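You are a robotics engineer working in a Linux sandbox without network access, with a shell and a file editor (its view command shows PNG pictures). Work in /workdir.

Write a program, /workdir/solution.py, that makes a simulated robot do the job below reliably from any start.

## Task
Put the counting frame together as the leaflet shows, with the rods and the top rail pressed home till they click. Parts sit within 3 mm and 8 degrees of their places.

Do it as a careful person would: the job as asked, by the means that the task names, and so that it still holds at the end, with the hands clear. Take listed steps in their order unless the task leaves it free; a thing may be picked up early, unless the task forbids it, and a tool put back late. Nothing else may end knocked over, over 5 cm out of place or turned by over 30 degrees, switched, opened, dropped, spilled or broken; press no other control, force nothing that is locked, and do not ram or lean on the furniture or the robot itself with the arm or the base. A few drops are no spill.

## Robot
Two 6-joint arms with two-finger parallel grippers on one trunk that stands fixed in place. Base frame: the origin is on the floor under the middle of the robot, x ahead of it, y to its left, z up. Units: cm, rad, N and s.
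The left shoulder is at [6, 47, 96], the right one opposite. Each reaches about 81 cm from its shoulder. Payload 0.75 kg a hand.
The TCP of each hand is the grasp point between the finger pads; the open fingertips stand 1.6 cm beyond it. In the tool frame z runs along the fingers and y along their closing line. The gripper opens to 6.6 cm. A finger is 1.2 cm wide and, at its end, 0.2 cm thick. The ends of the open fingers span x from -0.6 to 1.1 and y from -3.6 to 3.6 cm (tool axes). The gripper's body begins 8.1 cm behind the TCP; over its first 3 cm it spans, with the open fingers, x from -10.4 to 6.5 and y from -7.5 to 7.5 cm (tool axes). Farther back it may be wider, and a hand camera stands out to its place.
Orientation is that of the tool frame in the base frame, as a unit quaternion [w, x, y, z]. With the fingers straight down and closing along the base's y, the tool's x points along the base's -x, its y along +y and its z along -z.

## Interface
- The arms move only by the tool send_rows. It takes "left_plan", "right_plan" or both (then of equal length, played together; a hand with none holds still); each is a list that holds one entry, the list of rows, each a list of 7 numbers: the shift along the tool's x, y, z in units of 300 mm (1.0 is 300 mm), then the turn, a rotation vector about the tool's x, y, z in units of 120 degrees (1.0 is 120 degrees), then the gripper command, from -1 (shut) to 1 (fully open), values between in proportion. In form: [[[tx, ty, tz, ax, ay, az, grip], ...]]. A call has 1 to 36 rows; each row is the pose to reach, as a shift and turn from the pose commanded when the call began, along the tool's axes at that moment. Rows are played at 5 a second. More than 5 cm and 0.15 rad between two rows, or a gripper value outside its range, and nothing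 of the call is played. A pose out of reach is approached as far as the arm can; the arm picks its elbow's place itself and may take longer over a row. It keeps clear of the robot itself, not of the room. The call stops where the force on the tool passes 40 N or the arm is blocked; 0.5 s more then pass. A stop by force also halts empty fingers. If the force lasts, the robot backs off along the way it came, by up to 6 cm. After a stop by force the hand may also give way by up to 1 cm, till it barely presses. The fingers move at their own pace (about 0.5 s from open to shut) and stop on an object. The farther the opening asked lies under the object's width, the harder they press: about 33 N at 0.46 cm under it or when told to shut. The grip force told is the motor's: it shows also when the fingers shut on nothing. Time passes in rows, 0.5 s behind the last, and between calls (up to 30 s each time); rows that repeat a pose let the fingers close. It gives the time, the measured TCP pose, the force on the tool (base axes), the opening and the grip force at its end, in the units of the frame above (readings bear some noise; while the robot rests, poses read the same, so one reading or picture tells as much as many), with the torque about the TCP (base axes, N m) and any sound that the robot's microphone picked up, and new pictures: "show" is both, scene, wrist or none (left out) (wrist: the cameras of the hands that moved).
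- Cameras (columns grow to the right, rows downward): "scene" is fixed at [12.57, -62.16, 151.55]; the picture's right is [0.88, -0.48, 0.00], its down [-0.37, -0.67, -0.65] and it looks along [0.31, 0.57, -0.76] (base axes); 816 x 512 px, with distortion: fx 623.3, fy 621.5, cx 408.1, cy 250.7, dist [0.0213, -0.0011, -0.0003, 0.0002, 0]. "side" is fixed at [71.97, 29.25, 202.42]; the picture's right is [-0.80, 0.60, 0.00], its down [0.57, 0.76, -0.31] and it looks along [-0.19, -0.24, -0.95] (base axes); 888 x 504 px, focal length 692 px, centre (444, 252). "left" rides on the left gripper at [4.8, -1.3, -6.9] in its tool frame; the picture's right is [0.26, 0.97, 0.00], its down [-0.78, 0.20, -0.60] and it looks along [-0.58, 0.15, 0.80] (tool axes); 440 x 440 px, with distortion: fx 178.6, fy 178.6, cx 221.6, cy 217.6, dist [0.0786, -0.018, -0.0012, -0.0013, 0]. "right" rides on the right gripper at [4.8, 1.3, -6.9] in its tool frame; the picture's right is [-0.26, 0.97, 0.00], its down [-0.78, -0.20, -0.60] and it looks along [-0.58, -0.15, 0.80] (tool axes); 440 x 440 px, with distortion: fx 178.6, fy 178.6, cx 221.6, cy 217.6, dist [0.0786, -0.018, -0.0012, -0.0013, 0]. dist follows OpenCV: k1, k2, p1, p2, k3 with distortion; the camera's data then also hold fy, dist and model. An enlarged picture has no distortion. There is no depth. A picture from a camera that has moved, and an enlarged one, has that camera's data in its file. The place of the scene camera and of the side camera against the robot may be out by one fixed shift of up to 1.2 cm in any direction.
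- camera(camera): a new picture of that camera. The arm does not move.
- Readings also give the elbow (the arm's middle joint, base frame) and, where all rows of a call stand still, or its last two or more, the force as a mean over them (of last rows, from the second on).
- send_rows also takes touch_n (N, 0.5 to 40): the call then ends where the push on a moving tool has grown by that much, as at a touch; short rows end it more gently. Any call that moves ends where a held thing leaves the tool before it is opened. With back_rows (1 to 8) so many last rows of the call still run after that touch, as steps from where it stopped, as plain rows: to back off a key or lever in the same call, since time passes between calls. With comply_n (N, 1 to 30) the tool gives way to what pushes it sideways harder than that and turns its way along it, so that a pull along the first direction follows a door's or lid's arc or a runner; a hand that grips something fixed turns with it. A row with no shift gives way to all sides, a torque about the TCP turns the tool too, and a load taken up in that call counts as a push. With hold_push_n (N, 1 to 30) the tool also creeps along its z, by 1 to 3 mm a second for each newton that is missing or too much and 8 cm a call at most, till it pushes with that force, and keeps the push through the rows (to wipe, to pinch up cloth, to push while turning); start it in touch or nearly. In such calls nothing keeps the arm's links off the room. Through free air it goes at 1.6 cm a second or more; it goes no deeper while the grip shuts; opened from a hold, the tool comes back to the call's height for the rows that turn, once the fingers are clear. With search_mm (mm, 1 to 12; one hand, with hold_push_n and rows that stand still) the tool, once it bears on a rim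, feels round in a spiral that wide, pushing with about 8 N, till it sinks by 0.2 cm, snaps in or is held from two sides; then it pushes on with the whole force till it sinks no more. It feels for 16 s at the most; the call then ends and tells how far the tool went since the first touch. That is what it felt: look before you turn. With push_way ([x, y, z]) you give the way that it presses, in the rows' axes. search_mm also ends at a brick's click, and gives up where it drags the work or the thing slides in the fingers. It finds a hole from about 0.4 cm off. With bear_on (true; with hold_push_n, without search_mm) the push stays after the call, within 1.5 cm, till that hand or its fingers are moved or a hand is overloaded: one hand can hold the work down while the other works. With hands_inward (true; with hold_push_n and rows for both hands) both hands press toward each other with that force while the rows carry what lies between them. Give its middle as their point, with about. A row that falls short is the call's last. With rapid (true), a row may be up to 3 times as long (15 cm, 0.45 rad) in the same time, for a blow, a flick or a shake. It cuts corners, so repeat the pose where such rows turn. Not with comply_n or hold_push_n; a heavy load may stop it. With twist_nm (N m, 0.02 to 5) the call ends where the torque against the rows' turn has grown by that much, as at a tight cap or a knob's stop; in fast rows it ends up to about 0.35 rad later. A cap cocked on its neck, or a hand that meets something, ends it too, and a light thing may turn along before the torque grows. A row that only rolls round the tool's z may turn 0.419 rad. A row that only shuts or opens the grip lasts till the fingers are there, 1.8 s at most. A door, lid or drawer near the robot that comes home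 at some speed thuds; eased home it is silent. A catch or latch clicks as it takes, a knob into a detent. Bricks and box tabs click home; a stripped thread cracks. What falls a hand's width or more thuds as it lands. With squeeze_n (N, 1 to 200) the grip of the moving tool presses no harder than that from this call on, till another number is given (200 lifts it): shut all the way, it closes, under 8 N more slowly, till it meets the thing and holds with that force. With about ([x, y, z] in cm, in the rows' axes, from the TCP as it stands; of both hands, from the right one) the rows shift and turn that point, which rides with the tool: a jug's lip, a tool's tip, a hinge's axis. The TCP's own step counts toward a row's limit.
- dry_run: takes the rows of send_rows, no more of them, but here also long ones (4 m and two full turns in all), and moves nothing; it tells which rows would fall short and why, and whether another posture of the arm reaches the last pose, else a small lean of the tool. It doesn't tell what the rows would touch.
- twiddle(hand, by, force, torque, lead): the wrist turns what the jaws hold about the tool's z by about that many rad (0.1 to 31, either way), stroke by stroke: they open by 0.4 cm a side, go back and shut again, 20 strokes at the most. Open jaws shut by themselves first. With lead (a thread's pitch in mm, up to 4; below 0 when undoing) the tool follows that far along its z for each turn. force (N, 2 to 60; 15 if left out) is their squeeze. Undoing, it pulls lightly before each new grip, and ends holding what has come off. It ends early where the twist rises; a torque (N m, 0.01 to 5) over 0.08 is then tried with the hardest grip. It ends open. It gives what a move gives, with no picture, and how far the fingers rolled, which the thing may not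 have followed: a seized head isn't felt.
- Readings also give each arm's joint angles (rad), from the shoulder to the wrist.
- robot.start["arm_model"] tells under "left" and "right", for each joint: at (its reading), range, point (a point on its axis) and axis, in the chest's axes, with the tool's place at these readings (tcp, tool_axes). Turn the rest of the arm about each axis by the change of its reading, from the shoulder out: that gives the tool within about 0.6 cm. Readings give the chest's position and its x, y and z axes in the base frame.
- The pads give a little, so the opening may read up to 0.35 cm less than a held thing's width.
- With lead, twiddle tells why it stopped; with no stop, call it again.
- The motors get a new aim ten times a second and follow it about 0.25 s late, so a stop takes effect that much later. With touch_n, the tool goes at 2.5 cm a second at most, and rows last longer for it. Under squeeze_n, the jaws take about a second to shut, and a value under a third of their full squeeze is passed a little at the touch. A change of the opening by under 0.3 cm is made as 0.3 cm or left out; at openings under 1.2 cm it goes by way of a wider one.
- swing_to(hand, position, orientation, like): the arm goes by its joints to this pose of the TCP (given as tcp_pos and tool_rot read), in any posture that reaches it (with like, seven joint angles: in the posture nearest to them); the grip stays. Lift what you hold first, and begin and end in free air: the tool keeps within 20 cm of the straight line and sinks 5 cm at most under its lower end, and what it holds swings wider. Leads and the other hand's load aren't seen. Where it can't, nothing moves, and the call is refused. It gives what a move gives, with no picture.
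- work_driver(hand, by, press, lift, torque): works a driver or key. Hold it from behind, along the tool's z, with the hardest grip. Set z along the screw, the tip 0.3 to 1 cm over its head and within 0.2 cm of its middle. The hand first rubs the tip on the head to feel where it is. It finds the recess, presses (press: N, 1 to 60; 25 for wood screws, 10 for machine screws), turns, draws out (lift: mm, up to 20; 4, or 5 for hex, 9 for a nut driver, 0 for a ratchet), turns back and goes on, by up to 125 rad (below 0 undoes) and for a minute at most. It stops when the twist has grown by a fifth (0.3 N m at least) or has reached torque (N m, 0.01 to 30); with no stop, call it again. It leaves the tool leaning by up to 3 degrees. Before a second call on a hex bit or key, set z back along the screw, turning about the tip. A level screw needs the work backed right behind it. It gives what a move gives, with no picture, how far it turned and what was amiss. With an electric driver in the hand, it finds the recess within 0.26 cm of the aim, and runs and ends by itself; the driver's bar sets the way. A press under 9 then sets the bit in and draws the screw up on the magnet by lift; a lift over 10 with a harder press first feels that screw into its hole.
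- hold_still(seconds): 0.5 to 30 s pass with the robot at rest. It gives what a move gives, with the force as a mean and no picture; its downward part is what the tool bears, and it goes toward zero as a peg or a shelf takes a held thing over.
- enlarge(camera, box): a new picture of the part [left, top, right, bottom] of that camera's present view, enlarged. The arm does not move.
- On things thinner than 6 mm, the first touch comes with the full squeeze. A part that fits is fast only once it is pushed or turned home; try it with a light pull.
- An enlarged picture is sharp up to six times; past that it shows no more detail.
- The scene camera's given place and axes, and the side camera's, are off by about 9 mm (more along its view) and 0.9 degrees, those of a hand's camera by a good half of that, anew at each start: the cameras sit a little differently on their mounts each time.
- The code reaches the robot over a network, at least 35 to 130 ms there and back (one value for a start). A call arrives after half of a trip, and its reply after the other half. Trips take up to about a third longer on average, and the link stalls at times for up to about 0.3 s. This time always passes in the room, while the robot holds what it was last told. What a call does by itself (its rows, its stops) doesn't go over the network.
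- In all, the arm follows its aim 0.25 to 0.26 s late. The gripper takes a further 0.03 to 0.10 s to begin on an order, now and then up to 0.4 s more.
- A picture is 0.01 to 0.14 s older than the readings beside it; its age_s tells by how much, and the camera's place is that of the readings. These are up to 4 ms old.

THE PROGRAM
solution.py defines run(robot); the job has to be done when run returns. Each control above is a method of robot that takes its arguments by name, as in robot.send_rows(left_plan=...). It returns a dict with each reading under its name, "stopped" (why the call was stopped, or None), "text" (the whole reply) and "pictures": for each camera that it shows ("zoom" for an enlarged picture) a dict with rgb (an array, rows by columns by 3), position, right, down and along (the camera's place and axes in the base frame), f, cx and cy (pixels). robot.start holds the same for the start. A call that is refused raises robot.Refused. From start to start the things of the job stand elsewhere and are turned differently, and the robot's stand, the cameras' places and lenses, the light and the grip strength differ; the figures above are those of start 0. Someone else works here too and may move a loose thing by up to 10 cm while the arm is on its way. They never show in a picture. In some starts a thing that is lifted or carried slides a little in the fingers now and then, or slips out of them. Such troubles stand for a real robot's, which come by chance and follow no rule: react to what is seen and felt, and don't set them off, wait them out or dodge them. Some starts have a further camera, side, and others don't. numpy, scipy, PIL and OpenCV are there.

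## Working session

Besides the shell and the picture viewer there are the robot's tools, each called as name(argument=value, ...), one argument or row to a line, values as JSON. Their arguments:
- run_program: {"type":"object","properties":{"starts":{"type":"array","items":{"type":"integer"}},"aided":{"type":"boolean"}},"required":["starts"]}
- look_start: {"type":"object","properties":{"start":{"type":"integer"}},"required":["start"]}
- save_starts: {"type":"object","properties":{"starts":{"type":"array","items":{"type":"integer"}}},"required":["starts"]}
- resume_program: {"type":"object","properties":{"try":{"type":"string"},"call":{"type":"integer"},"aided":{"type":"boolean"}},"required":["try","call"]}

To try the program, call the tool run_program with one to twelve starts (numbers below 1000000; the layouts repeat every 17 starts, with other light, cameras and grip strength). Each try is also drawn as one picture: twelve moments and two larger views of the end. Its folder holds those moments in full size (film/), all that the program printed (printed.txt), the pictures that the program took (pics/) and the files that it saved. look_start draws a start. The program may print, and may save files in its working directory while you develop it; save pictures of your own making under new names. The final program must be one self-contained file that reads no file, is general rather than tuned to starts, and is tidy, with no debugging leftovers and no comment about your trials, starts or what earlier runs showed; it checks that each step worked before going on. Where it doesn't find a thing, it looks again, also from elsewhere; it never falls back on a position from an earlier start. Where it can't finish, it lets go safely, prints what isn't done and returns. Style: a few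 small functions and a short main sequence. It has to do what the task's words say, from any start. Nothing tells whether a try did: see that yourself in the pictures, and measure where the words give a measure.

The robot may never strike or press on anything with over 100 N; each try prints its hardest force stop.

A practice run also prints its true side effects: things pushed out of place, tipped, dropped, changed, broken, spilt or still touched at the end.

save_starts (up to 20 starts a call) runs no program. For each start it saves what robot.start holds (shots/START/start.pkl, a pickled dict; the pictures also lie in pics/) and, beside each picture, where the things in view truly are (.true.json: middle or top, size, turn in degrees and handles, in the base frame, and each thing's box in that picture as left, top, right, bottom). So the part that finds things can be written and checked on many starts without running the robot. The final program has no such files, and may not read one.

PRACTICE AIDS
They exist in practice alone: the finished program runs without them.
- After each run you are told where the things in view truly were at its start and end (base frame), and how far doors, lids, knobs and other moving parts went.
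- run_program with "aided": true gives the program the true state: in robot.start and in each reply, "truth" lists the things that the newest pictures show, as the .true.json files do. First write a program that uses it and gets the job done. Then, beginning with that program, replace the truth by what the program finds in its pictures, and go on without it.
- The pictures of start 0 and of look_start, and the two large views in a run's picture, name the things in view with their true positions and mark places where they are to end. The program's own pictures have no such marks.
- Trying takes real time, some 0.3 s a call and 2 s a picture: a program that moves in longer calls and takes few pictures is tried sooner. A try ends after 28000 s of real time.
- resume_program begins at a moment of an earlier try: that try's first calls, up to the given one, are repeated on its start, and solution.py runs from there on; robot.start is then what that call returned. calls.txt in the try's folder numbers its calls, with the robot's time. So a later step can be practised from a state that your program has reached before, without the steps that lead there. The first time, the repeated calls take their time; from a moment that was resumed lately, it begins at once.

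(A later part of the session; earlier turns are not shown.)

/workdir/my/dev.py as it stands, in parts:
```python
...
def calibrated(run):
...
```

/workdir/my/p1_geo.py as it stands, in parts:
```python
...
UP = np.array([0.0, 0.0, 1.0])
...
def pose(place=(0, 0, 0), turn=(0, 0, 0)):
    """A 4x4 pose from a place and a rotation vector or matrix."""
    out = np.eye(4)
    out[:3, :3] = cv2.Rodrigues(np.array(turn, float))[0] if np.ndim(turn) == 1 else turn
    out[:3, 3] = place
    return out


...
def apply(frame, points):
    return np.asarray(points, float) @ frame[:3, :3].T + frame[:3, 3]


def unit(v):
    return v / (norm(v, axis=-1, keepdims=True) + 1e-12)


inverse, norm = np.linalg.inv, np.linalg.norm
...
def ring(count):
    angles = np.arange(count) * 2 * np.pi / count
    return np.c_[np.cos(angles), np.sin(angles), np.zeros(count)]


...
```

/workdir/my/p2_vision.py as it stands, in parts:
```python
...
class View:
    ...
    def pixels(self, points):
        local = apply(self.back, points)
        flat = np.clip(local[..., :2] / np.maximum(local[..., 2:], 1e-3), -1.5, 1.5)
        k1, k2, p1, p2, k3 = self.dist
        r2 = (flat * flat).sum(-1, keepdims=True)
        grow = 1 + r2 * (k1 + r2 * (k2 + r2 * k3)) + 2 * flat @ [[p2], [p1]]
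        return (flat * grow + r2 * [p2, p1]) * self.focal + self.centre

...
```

```bash
cd /workdir/my; cat p7_plan.py p8_job.py x_all.py
```

```text
# ---------------------------------------------------------------- choosing a grasp

def hold(point, finger, pitch):
    """The tool's pose in a part's axes that puts a point of the fingers on a point of the part."""
    return facing(point, 0, pitch) @ pose(-np.array(finger))


CORNER, PAD, RIDGE = (0.83, 0, 1.6), (0.3, 0, 0.6), (1.26, 0, 0.3)
BAR_HOLDS = [hold((-5.3, 0, 0.12), CORNER, pitch) for pitch in (42, 35, 50)]
HOLDS = {"bead": [hold((0.25, 0, 0.15 - BEAD / 2), CORNER, pitch) for pitch in (35, 40, 45, 30, 50, 54, 20, 8)],
         "rod": [hold((0, 0, height), PAD, pitch) for height, pitch in ((10.5, 40), (9.3, 45), (12, 35), (8.3, 50), (12.5, 30))],
         "beam": BAR_HOLDS, "rail": BAR_HOLDS}
PRESSES = {"rod": (ROD, RIDGE, (70, 64)), "rail": (1.8, CORNER, (40, 50, 30))}
WIDTH = {"bead": 3.6, "rod": 0.8, "beam": 2.6, "rail": 2.6}
GAPE, SLACK = 1.6, 0.6

# The ways to a part and to its place, as (up, back) from the grasp.
TO_PART = {"bead": [(4, 1), (0, 0)], "rod": [(1, 4), (0, 0), (4.5, 0)], "beam": [(4, 0), (0, 0)], "rail": [(4, 0), (0, 0)]}
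TO_PLACE = {"bead": [(4, 0), (0, 0)], "rod": [(4, 0), (0, 0), (1, 3)], "beam": [(8, 0), (0, 0), (3, 0)], "rail": [(4, 0), (0, 0)]}


def spun(frame, degrees):
    return frame @ pose(turn=UP * np.radians(degrees))


def ease(bench, arm, tool, way, width, thing):
    """How well an arm can follow a way to a tool pose: the clearance, less a little for awkward postures."""
    targets = [withdrawn(tool, *stop) for stop in way]
    if max(map(arm.stretch, targets)) > REACH:
        return -np.inf
    postures = [arm.posture(targets[0])]
    for target in targets[1:]:
        postures.append(arm.solve(target, postures[-1]) if arm.allows(postures[-1]) else None)
    if not all(map(arm.allows, postures)):
        return -np.inf
    bend = min(q[4] for q in postures)
    room = min(1.0, *(bench.clearance(arm, q, width, ignore=thing) for q in postures))
    return room - 4 * max(0, 0.35 - bend) - 0.1 * max(0, max(map(arm.stretch, targets)) - REACH + 2)


def best_spin(bench, arm, thing, frame, grasp, way, width):
    """The turn of a part's frame about its own axis, among those that look alike, that suits the arm best."""
    outward = unit((frame[:3, 3] - arm.pivots[1]) * [1, 1, 0])
    frames = [spun(frame, spin) for spin in range(0, 360, 180 if width and thing.name in ("beam", "rail") else 8)]
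    best = -np.inf, None
    for cost, frame in sorted(((0.2 * (1 - frame[:3, 0] @ outward), frame) for frame in frames), key=lambda pair: pair[0]):
        if best[0] < 0.95 - cost:
            best = max(best, (ease(bench, arm, frame @ grasp, way, width, thing) - cost, frame), key=lambda pair: pair[0])
    return best


def plan(bench, things, place, way):
    """The room, and the part, arm, hold and frames at both ends, of the best way to take one of the things to a place."""
    name, best = things[0].name, (-np.inf, None)
    for (rank, grasp), arm in product(enumerate(HOLDS[name]), sorted(bench.arms, key=lambda arm: arm is not bench.active)):
        cost = 0.03 * rank + 0.05 * (arm is not bench.active)
        if best[0] > 0.7 - cost:
            continue
        there, end = best_spin(bench, arm, things[0], place, grasp, way, WIDTH[name] + SLACK)
        for thing in sorted(things, key=lambda thing: norm(thing.place - arm.pivots[1])):
            if max(best[0], -0.3) < min(there, 0.7) - cost:
                here, start = best_spin(bench, arm, thing, thing.pose, grasp, TO_PART[name], WIDTH[name] + GAPE)
                best = max(best, (min(here, there) - cost, (thing, arm, grasp, start, end)), key=lambda pair: pair[0])
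    return best


def free_spots(bench, name):
    """Frames for a part on the bare table, with room all round, the nearest to the middle of the robot first."""
    room = np.minimum(bench.scenery.room + 1.5, depth_in(~footprints([t for t in bench.things if t.place[2] < bench.table + 3])))
    size = SHAPES[name][1][0].corners.max(0)
    room = cv2.erode(room, np.ones((1, 1 + 2 * int((size[0] - size[1]) / CELL))))
    cells = peaks(np.minimum(room, size[1] + 3.5) - 0.08 * norm(GRID - [40, -4], axis=2) + 10 * (room > size[1] + 1.5), 5, 13)
    return [pose([*GRID[cell], bench.table + (name == "bead") * BEAD / 2], UP * np.pi / 2) for cell in cells[:8]]


def plan_relay(bench, things, place, least):
    """A way to put one of the things on a spot from where it can go on to its place with more than the least room."""
    name, best = things[0].name, (least, None)
    for spot in free_spots(bench, name):
        onward = plan(bench, [part(name, spot)], place, TO_PLACE[name])[0]
        if onward > best[0]:
            room, choice = plan(bench, things, spot, TO_PART[name])
            best = max(best, (min(room, onward), choice), key=lambda pair: pair[0])
        if best[0] > 0.5:
            break
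    return best[1]


def plan_press(bench, thing):
    """The arm and the tool's pose with which the shut fingers bear on top of a part."""
    height, finger, pitches = PRESSES[thing.name]
    options = []
    for (rank, pitch), arm in product(enumerate(pitches), bench.arms):
        grasp = hold(UP * height, finger, pitch)
        score, frame = best_spin(bench, arm, thing, thing.pose, grasp, [(3, 0), (0, 0)], 0)
        options.append((score - 0.1 * rank - 0.2 * (arm is not bench.active), arm, frame, grasp))
    score, arm, frame, grasp = max(options, key=lambda option: option[0])
    note("plan press", score, arm.side, frame[:2, 0])  # dev
    if score < -0.2:
        raise Stuck("the %s's top is out of reach" % thing.name)
    return arm, inverse(thing.pose) @ frame @ grasp


# ---------------------------------------------------------------- handling the parts

class Missed(Exception):
    """A step went wrong and may be tried again."""


def raised(frame, height):
    return frame @ pose(UP * height)


def sight(bench, thing, view):
    """Corrects the pose of a thing, and of all that rides on it, from a view; gives how far it was off."""
    group = bench.group(thing)
    before = [member.pose for member in group]
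    if view.arm.held:
        view.arm.held.pose = view.tool @ view.arm.in_hand
    turn = {"bead": 0, "rod": (0.02, 0.02, 0)}.get(thing.name, (0, 0, 0.02))
    match = locate(group, [view], (0.3, 0.3, 0.1), turn, bench.things, (16, 8, 4, 2, 2))
    note("sight", thing.name, round(match, 2), thing.place - before[0][:3, 3], view=view)  # dev
    if match < 0.2:
        for member, frame in zip(group, before):
            member.pose = frame
        raise Missed("the %s isn't where it was" % thing.name)
    return norm(thing.place - before[0][:3, 3])


def check_hold(arm):
    if not -0.45 < arm.width - WIDTH[arm.held.name] < 0.15:
        raise Missed("the %s isn't between the fingers" % arm.held.name)


def sight_held(bench, arm, view):
    """Corrects the pose of the held part in the hand."""
    check_hold(arm)
    thing = arm.held
    thing.pose = view.tool @ arm.in_hand
    if thing.name == "bead":
        view = arm.look_closely(view, thing.points)
        thing.pose = view.tool @ arm.in_hand
    match = locate([thing], [view], (0.2, 0.05, 0.2), (0.02, 0.05, 0.02), bench.things, (20, 10, 5, 3, 2), view.tool)
    note("held", thing.name, round(match, 2), twist(inverse(view.tool) @ thing.pose @ inverse(arm.in_hand)), arm.width, view=view)  # dev
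    if thing.name == "bead": note("world", thing.place)  # dev
    if match < 0.1:
        raise Missed("the %s has shifted in the fingers" % thing.name)
    arm.in_hand = inverse(view.tool) @ thing.pose


def pick(bench, arm, thing, grasp):
    """Takes a part with this hold and lifts it clear."""
    way = TO_PART[thing.name]
    arm.grip(WIDTH[thing.name] + GAPE)
    bench.travel(arm, arm.posture(withdrawn(thing.pose @ grasp, *way[0])))
    sight(bench, thing.base or thing, arm.look())
    arm.come_down(withdrawn(thing.pose @ grasp, *np.multiply(way[0], 0.5)), [0, 0, 1], 0.25)
    sight(bench, thing, arm.look())
    arm.slide(thing.pose @ grasp, 0.6)
    note("at grasp", twist(inverse(thing.pose @ grasp) @ arm.tool()))  # dev
    arm.grip(0)
    arm.held, arm.in_hand, thing.base = thing, inverse(grasp), None
    check_hold(arm)
    arm.slide(raised(thing.pose, 4.5) @ grasp, 1.0)
    sight_held(bench, arm, arm.look())


def line_up(bench, arm, seat, height):
    """Brings the held part to a height over its seat in the stand, as the hand's camera sees them."""
    stand = bench.named("stand")
    for extra in (0.5, 0):
        view = arm.look()
        sight_held(bench, arm, view)
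        sight(bench, stand, view)
        arm.come_down(stand.pose @ raised(seat, height + extra) @ inverse(arm.in_hand), arm.in_hand[:3, 3], 0.1 + extra)


def lower(bench, arm, seat, height):
    """Lowers the held part to a height over its seat; gives by how much it stays above that."""
    target = bench.named("stand").pose @ raised(seat, height)
    arm.slide(target @ inverse(arm.in_hand), 0.3)
    note("lowered", height, twist(inverse(target) @ arm.tool() @ arm.in_hand), REC.log[-1][2][arm.side + "_wrist_force"])  # dev
    return (inverse(target) @ arm.tool() @ arm.in_hand)[2, 3]


def press(arm, point):
    """Bears down on a point that rides with the tool, ever harder, till something clicks."""
    trim, arm.clicked = arm.trim, False
    for force in range(4, 48, 4):
        arm.trim = trim + force * arm.give(point)
        went = arm.follow([arm.goal] * 2)
        miss = apply(arm.tool(), point) - apply(arm.tool(arm.goal), point)
        note("press", force, miss, twist(arm.tool() @ inverse(arm.tool(arm.goal)))[3:] * 100, arm.force)  # dev
        if arm.clicked or not went or norm(arm.force) > 34 or norm(miss) > 1.2:
            break
    arm.trim = trim
    arm.follow([arm.goal] * 2)
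    return arm.clicked


def press_home(bench, thing):
    """Presses a part down with the shut fingers; tells whether it clicked."""
    arm, grasp = plan_press(bench, thing)
    finger = PRESSES[thing.name][1]
    bench.travel(arm, arm.posture(withdrawn(thing.pose @ grasp, 3, 0)))
    arm.grip(0)
    sight(bench, thing.base, arm.look())
    arm.come_down(withdrawn(thing.pose @ grasp, 0.4, 0), finger, 0.12)
    arm.slide(withdrawn(thing.pose @ grasp, -0.1, 0), 0.3)
    clicked = press(arm, finger)
    arm.slide(withdrawn(thing.pose @ grasp, 3, 0))
    return clicked


def let_go(arm, up, back):
    arm.grip(WIDTH[arm.held.name] + SLACK)
    arm.held = None
    arm.slide(withdrawn(arm.tool(), up, back))


def relay(bench, thing, arm, grasp, start, end):
    """Moves a part to another spot on the table."""
    thing.pose = start
    pick(bench, arm, thing, grasp)
    bench.travel(arm, arm.posture(withdrawn(end @ inverse(arm.in_hand), 4, 1)))
    check_hold(arm)
    arm.come_down(raised(end, 0.05) @ inverse(arm.in_hand), arm.in_hand[:3, 3], 1)
    thing.pose = end
    let_go(arm, 4, 1)


def fetch(bench, name, colour, seat):
    """Carries a part to above its seat; gives the arm and the seat as turned for that hold."""
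    stand = bench.named("stand")
    room, choice = plan(bench, bench.loose(name, colour), stand.pose @ seat, TO_PLACE[name])
    note("PLAN", name, colour, room)  # dev
    if room < 0.4 and name != "rod" and (move := plan_relay(bench, bench.loose(name, colour), stand.pose @ seat, room + 0.2)):
        note("RELAY", move[0].place, move[1].side, move[4][:3, 3])  # dev
        relay(bench, *move)
        room, choice = plan(bench, bench.loose(name, colour), stand.pose @ seat, TO_PLACE[name])
    if room < -0.2:
        raise Stuck("no %s is in reach" % name)
    thing, arm, grasp, thing.pose, end = choice
    note("  with", arm.side, room, "pitch", round(np.degrees(np.arccos(-grasp[2, 2]))), "az", *[round(np.degrees(np.arctan2(f[1, 0], f[0, 0]))) for f in (thing.pose, end)])  # dev
    pick(bench, arm, thing, grasp)
    bench.travel(arm, arm.posture(withdrawn(end @ inverse(arm.in_hand), *TO_PLACE[name][0])))
    return arm, inverse(stand.pose) @ end


def engage(bench, arm, seat, meet):
    """Starts the held part on its pegs or in its hole, whose mouth it meets at this height over the seat."""
    for _ in range(5):
        line_up(bench, arm, seat, meet + 0.45)
        if lower(bench, arm, seat, meet - 0.6) < 0.25:
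            return
        note("BLOCKED")  # dev
        lower(bench, arm, seat, meet + 1.5)
    raise Missed("the %s doesn't go on" % arm.held.name)


def inspect(bench, thing):
    """Looks at the stand from in front; tells whether the part is in its place."""
    stand, arm = thing.base, bench.active
    azimuth = np.radians(15 if arm.side == "right" else -15)
    bench.travel(arm, arm.posture(facing(stand.place + [-12 * np.cos(azimuth), -12 * np.sin(azimuth), 21], np.degrees(azimuth), 20)))
    view = arm.look()
    sight(bench, stand, view)
    seat = thing.pose
    match = locate([thing], [view], (0.03, 0.03, 0.3), 0, bench.things, (6, 3, 2))
    note("INSPECT", thing.name, match, thing.place - seat[:3, 3], view=view)  # dev
    thing.pose = seat


def build_in(bench, thing, seat):
    thing.base, thing.built = bench.named("stand"), True
    thing.pose = thing.base.pose @ seat


def set_rod(bench, k):
    arm, seat = fetch(bench, "rod", None, pose([k * PITCH, 0, SOCKET]))
    rod, arm.clicked = arm.held, False
    engage(bench, arm, seat, BASE - SOCKET)
    lower(bench, arm, seat, 0.2)
    let_go(arm, 1, 3)
    build_in(bench, rod, seat)
    if not arm.clicked:
        press_home(bench, rod)
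    inspect(bench, rod)


def thread_bead(bench, k, colour, height):
    arm, seat = fetch(bench, "bead", colour, pose([k * PITCH, 0, SOCKET + ROD - 0.4]))
    bead = arm.held
    engage(bench, arm, seat, 0.4 + BEAD / 2)
    lower(bench, arm, seat, 0)
    sight_held(bench, arm, arm.look()); note("  on rod", (inverse(bench.named("stand").pose @ seat) @ bead.pose)[:3, 3])
    let_go(arm, 4, 0)
    build_in(bench, bead, pose([k * PITCH, 0, height + BEAD / 2]))
    inspect(bench, bead)


def lay_beam(bench):
    arm, seat = fetch(bench, "beam", None, pose(UP * SHOULDER))
    beam = arm.held
    engage(bench, arm, seat, PIN - SHOULDER)
    for height in np.arange(4.6, 0, -0.75):
        if lower(bench, arm, seat, height) > 0.5:
            break
    sight_held(bench, arm, arm.look())
    let_go(arm, 7, 0)
    build_in(bench, beam, seat)
    inspect(bench, beam)


def cap_rail(bench):
    arm, seat = fetch(bench, "rail", None, pose(UP * CROWN))
    rail, arm.clicked = arm.held, False
    engage(bench, arm, seat, PIN - CROWN)
    for height in (0.4, 0, -0.4):
        if lower(bench, arm, seat, height) > 0.3:
            break
    sight_held(bench, arm, arm.look())
    let_go(arm, 4, 0)
    build_in(bench, rail, seat)
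    inspect(bench, rail)
    if not arm.clicked:
        press_home(bench, rail)
    inspect(bench, rail)


def run(robot):
    bench = Bench(robot)
    bench.survey()
    stand = bench.named("stand")
    if stand.pose[1, 0] < 0:
        stand.pose = spun(stand.pose, 180)
    for k in (1, 0, -1):
        set_rod(bench, k)
    for layer, k in product(range(4), (1, 0, -1)):
        thread_bead(bench, k, "green" if (layer, k) == (3, 0) else "yellow", BASE + layer * BEAD)
    lay_beam(bench)
    for k in (1, 0, -1):
        thread_bead(bench, k, "red", SHOULDER + 1.2)
    cap_rail(bench)
    bench.park()
```

```bash
cd /workdir/my; cat rec.py dev.py build.py mont.py t_plan.py t_bench.py; cat ../runs/014_start10/log.txt | cut -c1-200; ls ../runs/014_start10 ../runs/014_start10/v
```

```text
import pickle as _pk, traceback as _tb, time as _time, os as _os
_LOG = open("log.txt", "w"); _N = [0]; _CAL = {}
_survey = Bench.survey
def _s(b):
    _survey(b); _CAL.update(err={a.side: a.errors for a in b.arms}, white={a.side: a.white for a in b.arms}, table=b.table, things=[(t.name, t.colour, t.pose) for t in b.things])
    note("survey", len(b.things), b.table, b.named("stand").place)
Bench.survey = _s
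def note(*a, view=None):
    if view is not None:
        _N[0] += 1
        im = view.rgb.clip(0, 255).astype("u1")[..., ::-1]; S = 880 / im.shape[1]
        im = cv2.resize(im, None, fx=S, fy=S, interpolation=cv2.INTER_CUBIC)
        for t in getattr(locate, "traces", []):
            if t.view is view:
                for p, o in zip(t.project(t.points), t.matches() > 0.08):
                    cv2.circle(im, tuple(int(v) for v in ((p + .5) * S - .5) * 8), 9, (0, 255, 0) if o else (255, 0, 255), -1, cv2.LINE_AA, 3)
        _os.makedirs("v", exist_ok=True); cv2.imwrite("v/%03d.jpg" % _N[0], im[::-1, ::-1]); a += ("v%d" % _N[0],)
    print("[%d]" % len(REC.log), *[round(float(x), 2) if isinstance(x, float) else x for x in a], file=_LOG, flush=True)
class _Rec:
    def __init__(s, robot):
        s._r, s.start, s.Refused, s.log, s.old = robot, robot.start, robot.Refused, [], []
        if globals().get("RESUME"):
            L = _pk.load(open(RESUME[0], "rb")); s.start, s.old = L["start"], L["log"][:RESUME[1]]
    def __getattr__(s, name):
        def call(**kw):
            if len(s.log) < len(s.old):
                n, k, r = s.old[len(s.log)]; s.log.append((n, k, r))
                assert n == name, ("diverged", len(s.log), n, name)
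                if isinstance(r, str): raise s.Refused(r)
                return {**r, "pictures": {c: {**p, "rgb": cv2.imdecode(p["rgb"], 1)} for c, p in r.get("pictures", {}).items()}}
            try:
                r = getattr(s._r, name)(**kw)
            except s.Refused as e:
                s.log.append((name, kw, str(e))); note("REFUSED", name, str(e)[:300]); raise
            k = dict(r)
            if "pictures" in k:
                k["pictures"] = {c: {**p, "rgb": cv2.imencode(".png", p["rgb"])[1]} for c, p in r["pictures"].items()}
            s.log.append((name, kw, k))
            if "truth" in r and name in ("camera", "enlarge"):
                T = r["truth"]; T = T["things"] if isinstance(T, dict) else T
                for t in T:
                    if "bead" in str(t.get("name")) and t["centre"][2] > 74.5: note("TRUE", t["centre"], t["tilt"])
            if r.get("stopped"): note("STOP", r["stopped"][:130])
            for l in r["text"].split("\n"):
                if any(w in l for w in ("heard", "reach", "short")): note("TEXT", l[:200])
            return r
        return call
_run = run
def run(robot):
    np.set_printoptions(precision=2, suppress=True, linewidth=200)
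    globals()["REC"] = rec = _Rec(robot)
    try:
        _run(rec)
    except Exception:
        print(_tb.format_exc()[-700:]); note(_tb.format_exc())
    finally:
        _pk.dump(dict(start=rec.start, log=rec.log, cal=_CAL), open("rec.pkl", "wb"))
import pickle,sys,os,time
D=os.path.dirname(os.path.abspath(__file__))
for f in sorted(os.listdir(D)):
    if f[0]=='p' and f[1].isdigit() and f.endswith('.py'): exec(compile(open(f'{D}/{f}').read(),f,'exec'))
np.set_printoptions(precision=3,suppress=True,linewidth=200)
from mont import mont
def draw(view,traces,S=2,crop=None):
    im=cv2.resize(view.rgb.clip(0,255).astype('u1')[...,::-1],None,fx=S,fy=S,interpolation=cv2.INTER_CUBIC)
    for t in traces:
        if t.view is not view or not t.count: continue
        ok=t.matches()>0.08
        for p,o in zip(t.project(t.points),ok):
            cv2.circle(im,tuple(int(v) for v in ((p+.5)*S-.5)*8),6,(0,255,0) if o else (255,0,255),-1,cv2.LINE_AA,3)
    return im
def oldviews(run,side,start=None,tags=None):
    L=pickle.load(open(f'{D}/../runs/{run}/log.pkl','rb'));arm=start or Kinematics(L['start'],side);V=[]
    for l in L['log']:
        r=l['r']
        if l.get('side')==side: arm.read(r)
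        for c,p in r.get('pictures',{}).items():
            if (c==side or (c=='zoom' and l['tag']=='closezoom')) and (tags is None or l['tag'] in tags): V.append(View(p,arm));V[-1].tag=l['tag']
    return arm,V
import json,glob
class Done(BaseException): pass
def unpack(r):
    r=dict(r)
    if 'pictures' in r: r['pictures']={c:{**p,'rgb':cv2.imdecode(p['rgb'],1)} for c,p in r['pictures'].items()}
    return r
class Replay:
    class Refused(Exception): pass
    def __init__(s,run):
        s.dir=glob.glob(f'{D}/../runs/{run}')[0];L=pickle.load(open(s.dir+'/rec.pkl','rb'));s.start,s.log,s.i=L['start'],L['log'],0
        s.n=int(s.dir.split('start')[-1].split('_')[0])
    def truth(s): return json.load(open(f'{D}/../shots/{s.n%17}/pics/000_side.true.json'))['things']
    def __getattr__(s,name):
        def call(**kw):
            if s.i>=len(s.log): raise Done('end')
            n,k,r=s.log[s.i]
            if n!=name: raise Done(f'diverged at {s.i}: {name} vs {n}')
            s.i+=1
            if isinstance(r,str): raise s.Refused(r)
            return unpack(r)
        return call
def allviews(run,upto=None):
    R=Replay(run);arms={s:Arm(R,s) for s in('left','right')};V=[]
    for i,(n,k,r) in enumerate(R.log[:upto]):
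        if isinstance(r,str): continue
        for a in arms.values():
            if a.side+'_tcp_pos' in r: a.read(r)
        for c,p in unpack(r).get('pictures',{}).items():
            c=k['camera'] if c=='zoom' else c
            if c in arms: V.append(View(p,arms[c]));V[-1].i=i
    return R,arms,V
def cached(n):
    R,arms,V=allviews(f'007_start{n}',31);C=pickle.load(open(f'/tmp/sc_{n}.pkl','rb'))
    for s,a in arms.items(): a.errors,a.white=C['err'][s],C['white'][s]
    for v in V: v.update()
    return R,arms,V,C['tz'],[part(a,c,b) for a,b,c in C['things']]
def note(*a,**k): pass
def calibrated(run):
    R,arms,V=allviews(run);C=pickle.load(open(R.dir+'/rec.pkl','rb')).get('cal')
    if not C:
        f=f'/tmp/cal_{run}.pkl'
        if not os.path.exists(f):
            b=Bench(Replay(run));b.survey();pickle.dump(dict(err={a.side:a.errors for a in b.arms},white={a.side:a.white for a in b.arms},table=b.table,things=[(t.name,t.colour,t.pose) for t in b.things]),open(f,'wb'))
        C=pickle.load(open(f,'rb'))
    for s,a in arms.items(): a.errors,a.white=C['err'][s],C['white'][s]
    for v in V: v.update()
    return R,arms,{v.i+1:v for v in V},C['table'],[part(a,c,b) for a,b,c in C['things']]
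import sys,os
D=os.path.dirname(os.path.abspath(__file__))
parts=[f for f in sorted(os.listdir(D)) if f[0]=='p' and f[1].isdigit() and f.endswith('.py')]+sys.argv[1:]
open(D+'/../solution.py','w').write(''.join(open(f'{D}/{f}').read() for f in parts))
import sys,cv2,numpy as np
def mont(ims,cols,out,size=None):
    ims=[cv2.imread(i) if isinstance(i,str) else i for i in ims]
    if size: ims=[cv2.resize(i,(size,int(size*i.shape[0]/i.shape[1])),interpolation=cv2.INTER_AREA if size<i.shape[1] else cv2.INTER_CUBIC) for i in ims]
    h=max(i.shape[0] for i in ims);w=max(i.shape[1] for i in ims)
    ims=[cv2.copyMakeBorder(i,0,h-i.shape[0],0,w-i.shape[1],0) for i in ims]
    ims+=[ims[0]*0]*(-len(ims)%cols)
    cv2.imwrite(out,np.vstack([np.hstack(ims[i:i+cols]) for i in range(0,len(ims),cols)]))
if __name__=='__main__': mont(sys.argv[2:],int(sys.argv[1]),'/workdir/my/m.png')
from dev import *
for n in map(int,sys.argv[1:]):
    B=pickle.load(open(f'/tmp/bench{n}.pkl','rb'));B.active=B.arms[0]
    for a in B.arms: a.held=None
    st=B.named('stand')
    if st.pose[1,0]<0: st.pose=spun(st.pose,180)
    steps=[('rod',None,k,1.0,1.0) for k in(1,0,-1)]
    for L in range(4): steps+=[('bead','green' if (L,k)==(3,0) else 'yellow',k,16.6,BASE+BEAD*(L+.5)) for k in(1,0,-1)]
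    steps+=[('beam',None,0,SHOULDER,SHOULDER)]+[('bead','red',k,16.6,SHOULDER+1.2+BEAD/2) for k in(1,0,-1)]+[('rail',None,0,16,16)]
    print('start',n)
    az=lambda f:round(np.degrees(np.arctan2(f[1,0],f[0,0])))
    for name,col,k,h,hf in steps:
        t0=time.time();place=st.pose@pose([k*PITCH,0,h]);sc,P=plan(B,B.loose(name,col),place,TO_PLACE[name]);msg=''
        if sc<0.4 and name!='rod' and (m:=plan_relay(B,B.loose(name,col),place,sc+.2)):
            msg=f'relay({sc:.2f}) {m[1].side} {m[0].place[:2].round()}->{m[4][:2,3].round()}';m[0].pose=m[4];B.active=m[1];sc,P=plan(B,B.loose(name,col),place,TO_PLACE[name])
        if P is None: print('NONE',name,col,[t.place for t in B.loose(name,col)]);t=B.loose(name,col)[0]
        else:
            t,arm,g,a,b=P;B.active=arm;print(name,col,k,'%.2f'%sc,arm.side[0],round(np.degrees(np.arccos(-g[2,2]))),az(a),az(b),msg,'%.1fs'%(time.time()-t0))
        t.pose=st.pose@pose([k*PITCH,0,hf]);t.built=True;t.base=st
from dev import *
ims=[]
for n in(0,5,16,10):
    t0=time.time();B=Bench(Replay(f'007_start{n}'))
    Bench.park0=getattr(Bench,'park0',Bench.park)
    B.survey();print(n,len(B.things),B.table,time.time()-t0,[(t.pose[:3,2]).round(3) for t in B.loose('rod')])
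    S=B.scenery;im=np.dstack([S.room.clip(0,5)*40,(S.layers[0][0]==0)*120+footprints(B.things)*255,(S.layers[1][0]==0)*255]).clip(0,255).astype('u1')
    ims.append(cv2.resize(im[::-1,::-1],None,fx=1.5,fy=1.5))
    for a in B.arms: a.robot=None
    pickle.dump(B,open(f'/tmp/bench{n}.pkl','wb'))
mont(ims,2,'m.png')
[32] survey 22 73.01 [ 48.62 -15.49  73.01]
[32] PLAN rod None 0.95
[32]   with right 0.95 pitch 40 az 34 17
[35] sight holder 0.32 [-0.04  0.01 -0.09] v1
[36] come_down [ 0.03 -0.1   0.03]
[37] sight rod 0.6 [ 0.07  0.07 -0.02] v2
[38] at grasp [-0.2  -0.1   0.03 -0.    0.   -0.01]
[41] held rod 0.55 [ 0.22 -0.03 -0.22 -0.01  0.01  0.01] 0.62 v3
[45] held rod 0.65 [ 0.03 -0.   -0.    0.   -0.   -0.  ] 0.62 v4
[45] sight stand 0.52 [ 0.01  0.02 -0.1 ] v5
[46] come_down [-0.01  0.04 -0.2 ]
[47] come_down [-0.02 -0.03  0.01]
[48] held rod 0.67 [ 0.03  0.01 -0.    0.   -0.01 -0.  ] 0.62 v6
[48] sight stand 0.53 [-0.04 -0.02  0.02] v7
[49] come_down [-0.08 -0.08  0.06]
[50] come_down [ 0.07  0.09 -0.02]
[51] come_down [-0.01 -0.02  0.05]
[52] lowered 0.8 [ 0.05  0.03  0.01  0.    0.   -0.  ] [1.1, 2.0, 3.9]
[53] lowered 0.2 [0.01 0.01 0.06 0.   0.   0.  ] [1.2, 1.8, 4.7]
[55] plan press 1.0 right [0.84 0.54]
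[59] sight stand 0.52 [0.15 0.04 0.02] v8
[60] come_down [-0.06  0.05 -0.16]
[61] come_down [ 0.08 -0.06 -0.14]
[63] press 4 [-0.    0.1   0.09] [ 0.16 -0.56  0.4 ] [3.6 2.3 8.2]
[64] press 8 [-0.02  0.09  0.08] [ 0.27 -0.36  0.54] [ 4.1  2.7 12.1]
[65] press 12 [-0.04  0.1   0.06] [ 0.53 -0.27  0.49] [ 1.4  3.2 15.6]
[66] TEXT heard: snap
[66] press 16 [-0.07  0.04 -0.02] [0.36 0.26 0.46] [ 4.4  3.7 17.4]
[70] sight stand 0.48 [-0.16 -0.01  0.05] v9
[70] INSPECT rod 0.45 [ 0.   -0.01 -0.  ] v10
[70] PLAN rod None 0.98
[70]   with right 0.98 pitch 40 az 35 17
[73] sight holder 0.38 [-0.01  0.04 -0.04] v11
[74] come_down [ 0.02 -0.04  0.02]
[75] sight rod 0.66 [ 0.04 -0.01  0.16] v12
[76] at grasp [-0.16 -0.12  0.09  0.01 -0.   -0.  ]
[79] held rod 0.6 [ 0.05 -0.03 -0.18 -0.02  0.01  0.02] 0.65 v13
[83] held rod 0.57 [ 0.01 -0.01  0.   -0.   -0.   -0.  ] 0.65 v14
[83] sight stand 0.5 [ 0.02 -0.02 -0.08] v15
[84] come_down [-0.04 -0.01 -0.21]
[85] come_down [ 0.06 -0.01  0.09]
[86] held rod 0.6 [ 0.01  0.   -0.   -0.   -0.   -0.  ] 0.65 v16
[86] sight stand 0.46 [-0.01 -0.02  0.02] v17
[87] come_down [-0.03  0.11  0.09]
[88] come_down [ 0.03  0.02 -0.03]
[89] lowered 0.8 [-0.09 -0.09 -0.09  0.    0.   -0.  ] [-1.8, -1.6, 3.5]
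[90] lowered 0.2 [-0.07 -0.09  0.01  0.    0.    0.  ] [1.3, 1.8, 4.9]
[92] plan press 1.0 right [0.91 0.42]
[96] sight stand 0.48 [ 0.23  0.15 -0.06] v18
[97] come_down [-0.07  0.08 -0.03]
[99] press 4 [-0.01  0.14  0.16] [ 0.64 -0.5   0.21] [-0.6 -1.2  9.7]
[100] press 8 [-0.01  0.13  0.14] [ 0.75 -0.47  0.05] [ 2.9  2.  13.1]
[101] TEXT heard: snap
[101] press 12 [-0.02  0.03  0.03] [ 0.61 -0.05 -0.21] [-1.6 -2.7 16.5]
[105] sight stand 0.48 [-0.25 -0.13  0.11] v19
[105] INSPECT rod 0.41 [ 0.   -0.01 -0.  ] v20
[105] PLAN rod None 0.63
[105]   with right 0.63 pitch 40 az 2 -7
[108] sight holder 0.45 [ 0.14 -0.05 -0.02] v21
[109] come_down [ 0.02  0.03 -0.04]
[110] sight rod 0.56 [-0.11  0.   -0.01] v22
[111] at grasp [-0.19  0.13 -0.01 -0.01  0.    0.  ]
[114] held rod 0.54 [-0.04  0.01 -0.02  0.01  0.03 -0.01] 0.65 v23
[118] held rod 0.53 [-0.07 -0.01  0.01 -0.    0.01  0.  ] 0.65 v24
[118] sight stand 0.42 [ 0.04 -0.   -0.02] v25
[119] come_down [-0.11 -0.   -0.1 ]
[120] held rod 0.54 [-0.04 -0.    0.01 -0.    0.   -0.  ] 0.65 v26
[120] sight stand 0.44 [-0.04  0.    0.  ] v27
[121] come_down [-0.1   0.18 -0.03]
[122] come_down [-0.01  0.05 -0.08]
[123] lowered 0.8 [-0.01 -0.22 -0.16 -0.01  0.   -0.  ] [-1.2, 0.0, 3.9]
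[124] lowered 0.2 [ 0.03 -0.15  0.04 -0.    0.   -0.  ] [0.7, 1.6, 5.0]
[126] plan press 0.99 right [0.96 0.29]
[130] sight stand 0.45 [ 0.05  0.05 -0.09] v28
[131] come_down [-0.01  0.08  0.03]
[133] press 4 [-0.06  0.13 -0.01] [0.5  0.14 0.03] [2.9 1.9 8.5]
[134] press 8 [-0.08  0.12 -0.05] [0.5  0.14 0.03] [ 1.7  1.3 13.8]
[135] TEXT heard: snap
[135] press 12 [-0.07  0.11 -0.05] [0.27 0.11 0.36] [ 3.   2.6 14. ]
[139] sight stand 0.49 [-0.08 -0.04  0.11] v29
[139] INSPECT rod 0.36 [ 0.   -0.01  0.  ] v30
[139] PLAN bead yellow 0.93
[139]   with right 0.93 pitch 35 az -48 57
[142] sight bead 0.48 [-0.06  0.15 -0.01] v31
[143] come_down [0.37 0.29 0.12]
[144] come_down [ 0.08  0.09 -0.01]
[145] sight bead 0.42 [-0.03  0.03 -0.03] v32
[146] at grasp [ 0.07  0.1  -0.05 -0.01  0.01  0.  ]
[149] TRUE [31.3, -45.9, 78.4] 0
[150] TRUE [31.3, -45.9, 78.4] 0
[150] held bead 0.31 [-0.12  0.03 -0.01  0.   -0.01 -0.01] 3.45 v33
[150] world [ 31.62 -45.61  78.31]
[153] TRUE [48.6, -11.5, 93.5] 0
[154] TRUE [48.7, -11.5, 93.5] 0
[154] held bead 0.24 [-0.05 -0.02  0.17 -0.01  0.02  0.01] 3.45 v34
[154] world [ 48.81 -11.13  93.27]
[154] sight stand 0.47 [ 0.09 -0.03 -0.07] v35
[155] come_down [-0.03 -0.03 -0.12]
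[156] TRUE [48.7, -11.7, 91.8] 1
[157] TRUE [48.7, -11.7, 91.8] 1
[157] held bead 0.23 [ 0.01  0.   -0.01 -0.    0.    0.  ] 3.45 v36
[157] world [ 48.78 -11.36  91.59]
[157] sight stand 0.47 [-0.03 -0.03 -0.02] v37
[158] come_down [-0.04 -0.01 -0.11]
[159] lowered 0.73 [-0.01  0.1  -0.17  0.    0.    0.01] [2.2, 0.6, 3.9]
[160] lowered 0 [-0.01  0.05 -0.11  0.01  0.    0.  ] [1.6, 0.6, 5.1]
[161] TRUE [48.6, -11.7, 89.5] 1
[162] TRUE [48.6, -11.7, 89.5] 1
[162] held bead 0.23 [-0.   -0.    0.01  0.01  0.   -0.  ] 3.45 v38
[162] world [ 48.73 -11.29  89.31]
[162]   on rod [ 0.05 -0.04 -0.19]
[163] TEXT heard: thud
[167] TRUE [48.6, -11.6, 76.3] 0
[167] sight stand 0.51 [0.   0.05 0.06] v39
[167] INSPECT bead 0.31 [ 0.   -0.01  0.03] v40
[167] PLAN bead yellow 0.96
[167]   with right 0.96 pitch 35 az 72 57
[170] TRUE [48.6, -11.6, 76.3] 0
[170] sight bead 0.48 [ 0.    0.04 -0.03] v41
[171] come_down [0.5  0.11 0.13]
[172] come_down [ 0.1   0.08 -0.01]
[173] TRUE [48.6, -11.6, 76.3] 0
[173] sight bead 0.47 [-0.02 -0.    0.  ] v42
[174] at grasp [-0.12  0.02 -0.03 -0.    0.    0.  ]
[177] TRUE [29.7, -30.0, 78.3] 0
[177] TRUE [48.6, -11.6, 76.3] 0
[178] TRUE [29.7, -30.0, 78.3] 0
[178] TRUE [48.6, -11.6, 76.3] 0
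[178] held bead 0.29 [ 0.18  0.03 -0.11  0.   -0.02  0.  ] 3.42 v43
[178] world [ 29.93 -29.92  78.24]
[181] TRUE [48.5, -15.6, 93.4] 1
[181] TRUE [48.6, -11.6, 76.3] 0
[182] TRUE [48.5, -15.6, 93.4] 1
[182] TRUE [48.6, -11.6, 76.3] 0
[182] held bead 0.21 [-0.04 -0.04  0.22  0.    0.04 -0.  ] 3.42 v44
[182] world [ 48.71 -15.27  93.21]
[182] sight stand 0.42 [-0.01 -0.04 -0.07] v45
[183] come_down [ 0.05  0.   -0.16]
[184] come_down [0.03 0.06 0.01]
[185] TRUE [48.6, -15.8, 91.9] 2
[185] TRUE [48.6, -11.6, 76.3] 0
[186] TRUE [48.6, -15.8, 91.9] 2
[186] TRUE [48.6, -11.6, 76.3] 0
[186] held bead 0.21 [-0.04 -0.    0.08  0.01 -0.01 -0.01] 3.42 v46
[186] world [ 48.78 -15.41  91.67]
[186] sight stand 0.38 [-0.02  0.01  0.02] v47
[187] come_down [ 0.03 -0.02  0.06]
[188] lowered 0.73 [ 0.05  0.11  0.08 -0.    0.    0.  ] [1.6, 1.6, 4.7]
[189] lowered 0 [ 0.04  0.12  0.16 -0.    0.    0.01] [2.5, 1.1, 5.6]
[190] TRUE [48.4, -15.8, 89.8] 1
[190] TRUE [48.6, -11.6, 76.4] 0
[191] TRUE [48.4, -15.8, 89.8] 1
[191] TRUE [48.6, -11.6, 76.4] 0
[191] held bead 0.2 [-0.01 -0.    0.01  0.01 -0.   -0.  ] 3.42 v48
[191] world [ 48.59 -15.39  89.58]
[191]   on rod [0.1  0.04 0.07]
[192] TEXT heard: thud
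[196] TRUE [48.4, -15.8, 76.3] 0
[196] TRUE [48.6, -11.6, 76.3] 0
[196] sight stand 0.5 [-0.    0.02  0.07] v49
[196] INSPECT bead 0.39 [ 0.   -0.01 -0.03] v50
[196] PLAN bead yellow 0.91
[196]   with right 0.91 pitch 35 az -40 73
[199] TRUE [48.4, -15.8, 76.3] 0
[199] TRUE [48.6, -11.6, 76.3] 0
[199] sight bead 0.0 [ 0.  0. -0.] v51
[199] Traceback (most recent call last):
  File "solution.py", line 1244, in run
    _run(rec)
    ~~~~^^^^^
  File "solution.py", line 1184, in run
    thread_bead(bench, k, "green" if (layer, k) == (3, 0) else "yellow", BASE + layer * BEAD)
    ~~~~~~~~~~~^^^^^^^^^^^^^^^^^^^^^^^^^^^^^^^^^^^^^^^^^^^^^^^^^^^^^^^^^^^^^^^^^^^^^^^^^^^^^^
  File "solution.py", line 1136, in thread_bead
    arm, seat = fetch(bench, "bead", colour, pose([k * PITCH, 0, SOCKET + ROD - 0.4]))
                ~~~~~^^^^^^^^^^^^^^^^^^^^^^^^^^^^^^^^^^^^^^^^^^^^^^^^^^^^^^^^^^^^^^^^^
  File "solution.py", line 1089, in fetch
    pick(bench, arm, thing, grasp)
    ~~~~^^^^^^^^^^^^^^^^^^^^^^^^^^
  File "solution.py", line 1000, in pick
    sight(bench, thing.base or thing, arm.look())
    ~~~~~^^^^^^^^^^^^^^^^^^^^^^^^^^^^^^^^^^^^^^^^
  File "solution.py", line 970, in sight
    raise Missed("the %s isn't where it was" % thing.name)
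<run_path>.Missed: the bead isn't where it was

../runs/014_start10:
calls.txt
film
film.png
log.txt
pics
printed.txt
rec.pkl
solution.py
v

../runs/014_start10/v:
001.jpg
002.jpg
003.jpg
004.jpg
005.jpg
006.jpg
007.jpg
008.jpg
009.jpg
010.jpg
011.jpg
012.jpg
013.jpg
014.jpg
015.jpg
016.jpg
017.jpg
018.jpg
019.jpg
020.jpg
021.jpg
022.jpg
023.jpg
024.jpg
025.jpg
026.jpg
027.jpg
028.jpg
029.jpg
030.jpg
031.jpg
032.jpg
033.jpg
034.jpg
035.jpg
036.jpg
037.jpg
038.jpg
039.jpg
040.jpg
041.jpg
042.jpg
043.jpg
044.jpg
045.jpg
046.jpg
047.jpg
048.jpg
049.jpg
050.jpg
051.jpg
```

```bash
cd /workdir/my; R=../runs/014_start10/v; python mont.py 2 $R/010.jpg $R/044.jpg $R/050.jpg $R/051.jpg
```

```text
(no output)
```

View /workdir/my/m.png

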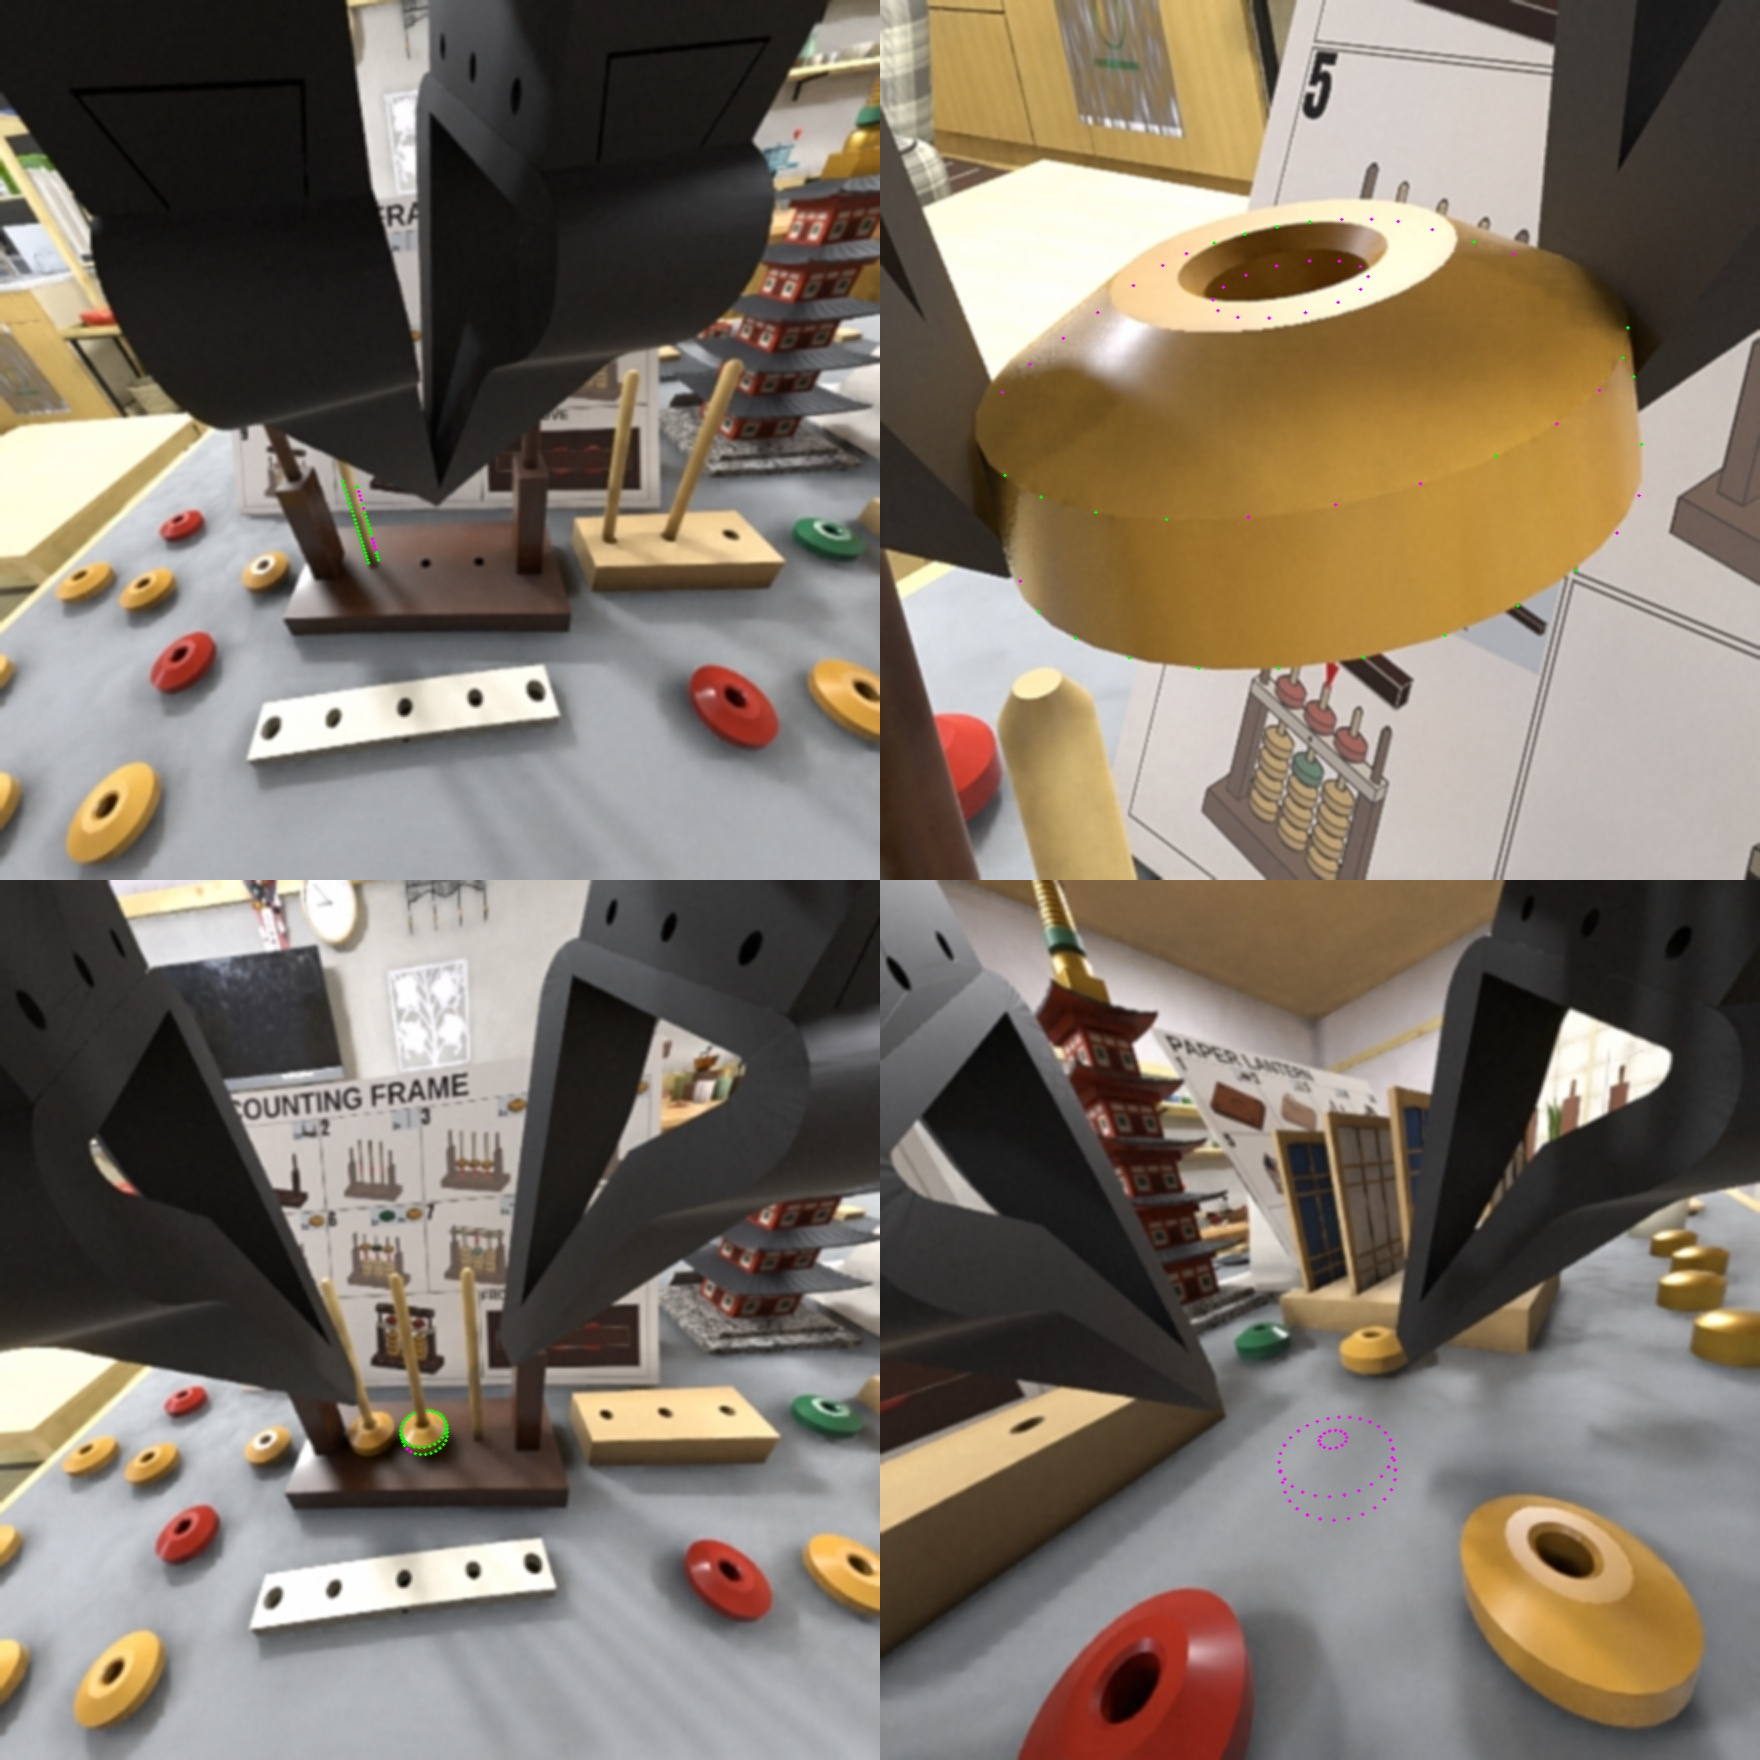

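```bash
cd /workdir/my; cat > t_beaddim.py <<'E'
from dev import *
from scipy.spatial import cKDTree
R,arms,V,tz,things=calibrated('014_start10')
ids=[150,154,157,162,178,182,186,191]
W={150:[31.62,-45.61,78.31],154:[48.81,-11.13,93.27],157:[48.78,-11.36,91.59],162:[48.73,-11.29,89.31],178:[29.93,-29.92,78.24],182:[48.71,-15.27,93.21],186:[48.78,-15.41,91.67],191:[48.59,-15.39,89.58]}
trees={}
for i in ids:
    v=V[i];g=cv2.GaussianBlur(v.rgb,(0,0),1).clip(0,255).astype('u1');e=cv2.Canny(g,25,60,L2gradient=True);trees[i]=cKDTree(np.argwhere(e)[:,::-1]);print(v.rgb.shape,v.focal)
def pts(v,P,d):
    rt,ht,rc,hb,rh,dh=d;eye=apply(inverse(P),v.eye);c=ring(60);f=c@unit(eye*[1,1,0])
    return apply(P,np.r_[c*rt+UP*ht,c*rc+UP*ht,(c*rh+UP*(ht-dh))[FAR[id(v)]],(c*1.8+UP*hb)[NEAR[id(v)]],(c*1.8-UP*hb)[NEAR[id(v)]]])
FAR={};NEAR={}
for i in ids:
    f=ring(60)@unit((V[i].eye-W[i])*[1,1,0]);FAR[id(V[i])]=f<-.6;NEAR[id(V[i])]=f>.3
def res(x,i,d):
    P=pose(np.array(W[i])+x[:3],[x[3],x[4],0]);return trees[i].query(V[i].pixels(pts(V[i],P,d)))[0]
d=np.array([.93,.93,.57,.4,.45,.12]);X={}
rng=np.random.default_rng(0)
for i in ids:
    best=None
    for k in range(25):
        r=least_squares(res,rng.normal(size=5)*[.1,.1,.1,.04,.04]+[0,0,.1,0,0],args=(i,d),loss='cauchy',f_scale=3,diff_step=None,x_scale=[.1,.1,.1,.05,.05],max_nfev=30)
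        if best is None or r.cost<best.cost: best=r
    X[i]=best.x
r=least_squares(lambda z:np.concatenate([res(z[6+5*k:11+5*k],i,z[:6]) for k,i in enumerate(ids)]),np.r_[d,np.concatenate([X[i] for i in ids])],loss='cauchy',f_scale=1.5,max_nfev=60)
print(r.x[:6]);print(r.x[6:].reshape(-1,5));print(np.median(r.fun))
E
python t_beaddim.py
```

```text
(440, 440, 3) [808.1 808.1]
(440, 440, 3) [815.1 815.1]
(440, 440, 3) [824.2 824.2]
(440, 440, 3) [824.2 824.2]
(440, 440, 3) [808.1 808.1]
(440, 440, 3) [799.3 799.3]
(440, 440, 3) [806.8 806.8]
(440, 440, 3) [815.1 815.1]
[0.946 0.939 0.568 0.401 0.501 0.142]
[[-0.005  0.001  0.017 -0.011 -0.003]
 [-0.097 -0.113  0.126  0.006  0.005]
 [-0.067 -0.095  0.121  0.017 -0.017]
 [-0.077 -0.095  0.124  0.017 -0.02 ]
 [ 0.011  0.024 -0.033 -0.001 -0.   ]
 [-0.078 -0.059  0.117 -0.009  0.009]
 [-0.147 -0.124  0.153  0.031 -0.012]
 [-0.158 -0.13   0.158  0.026  0.007]]
0.4411799716105173
```

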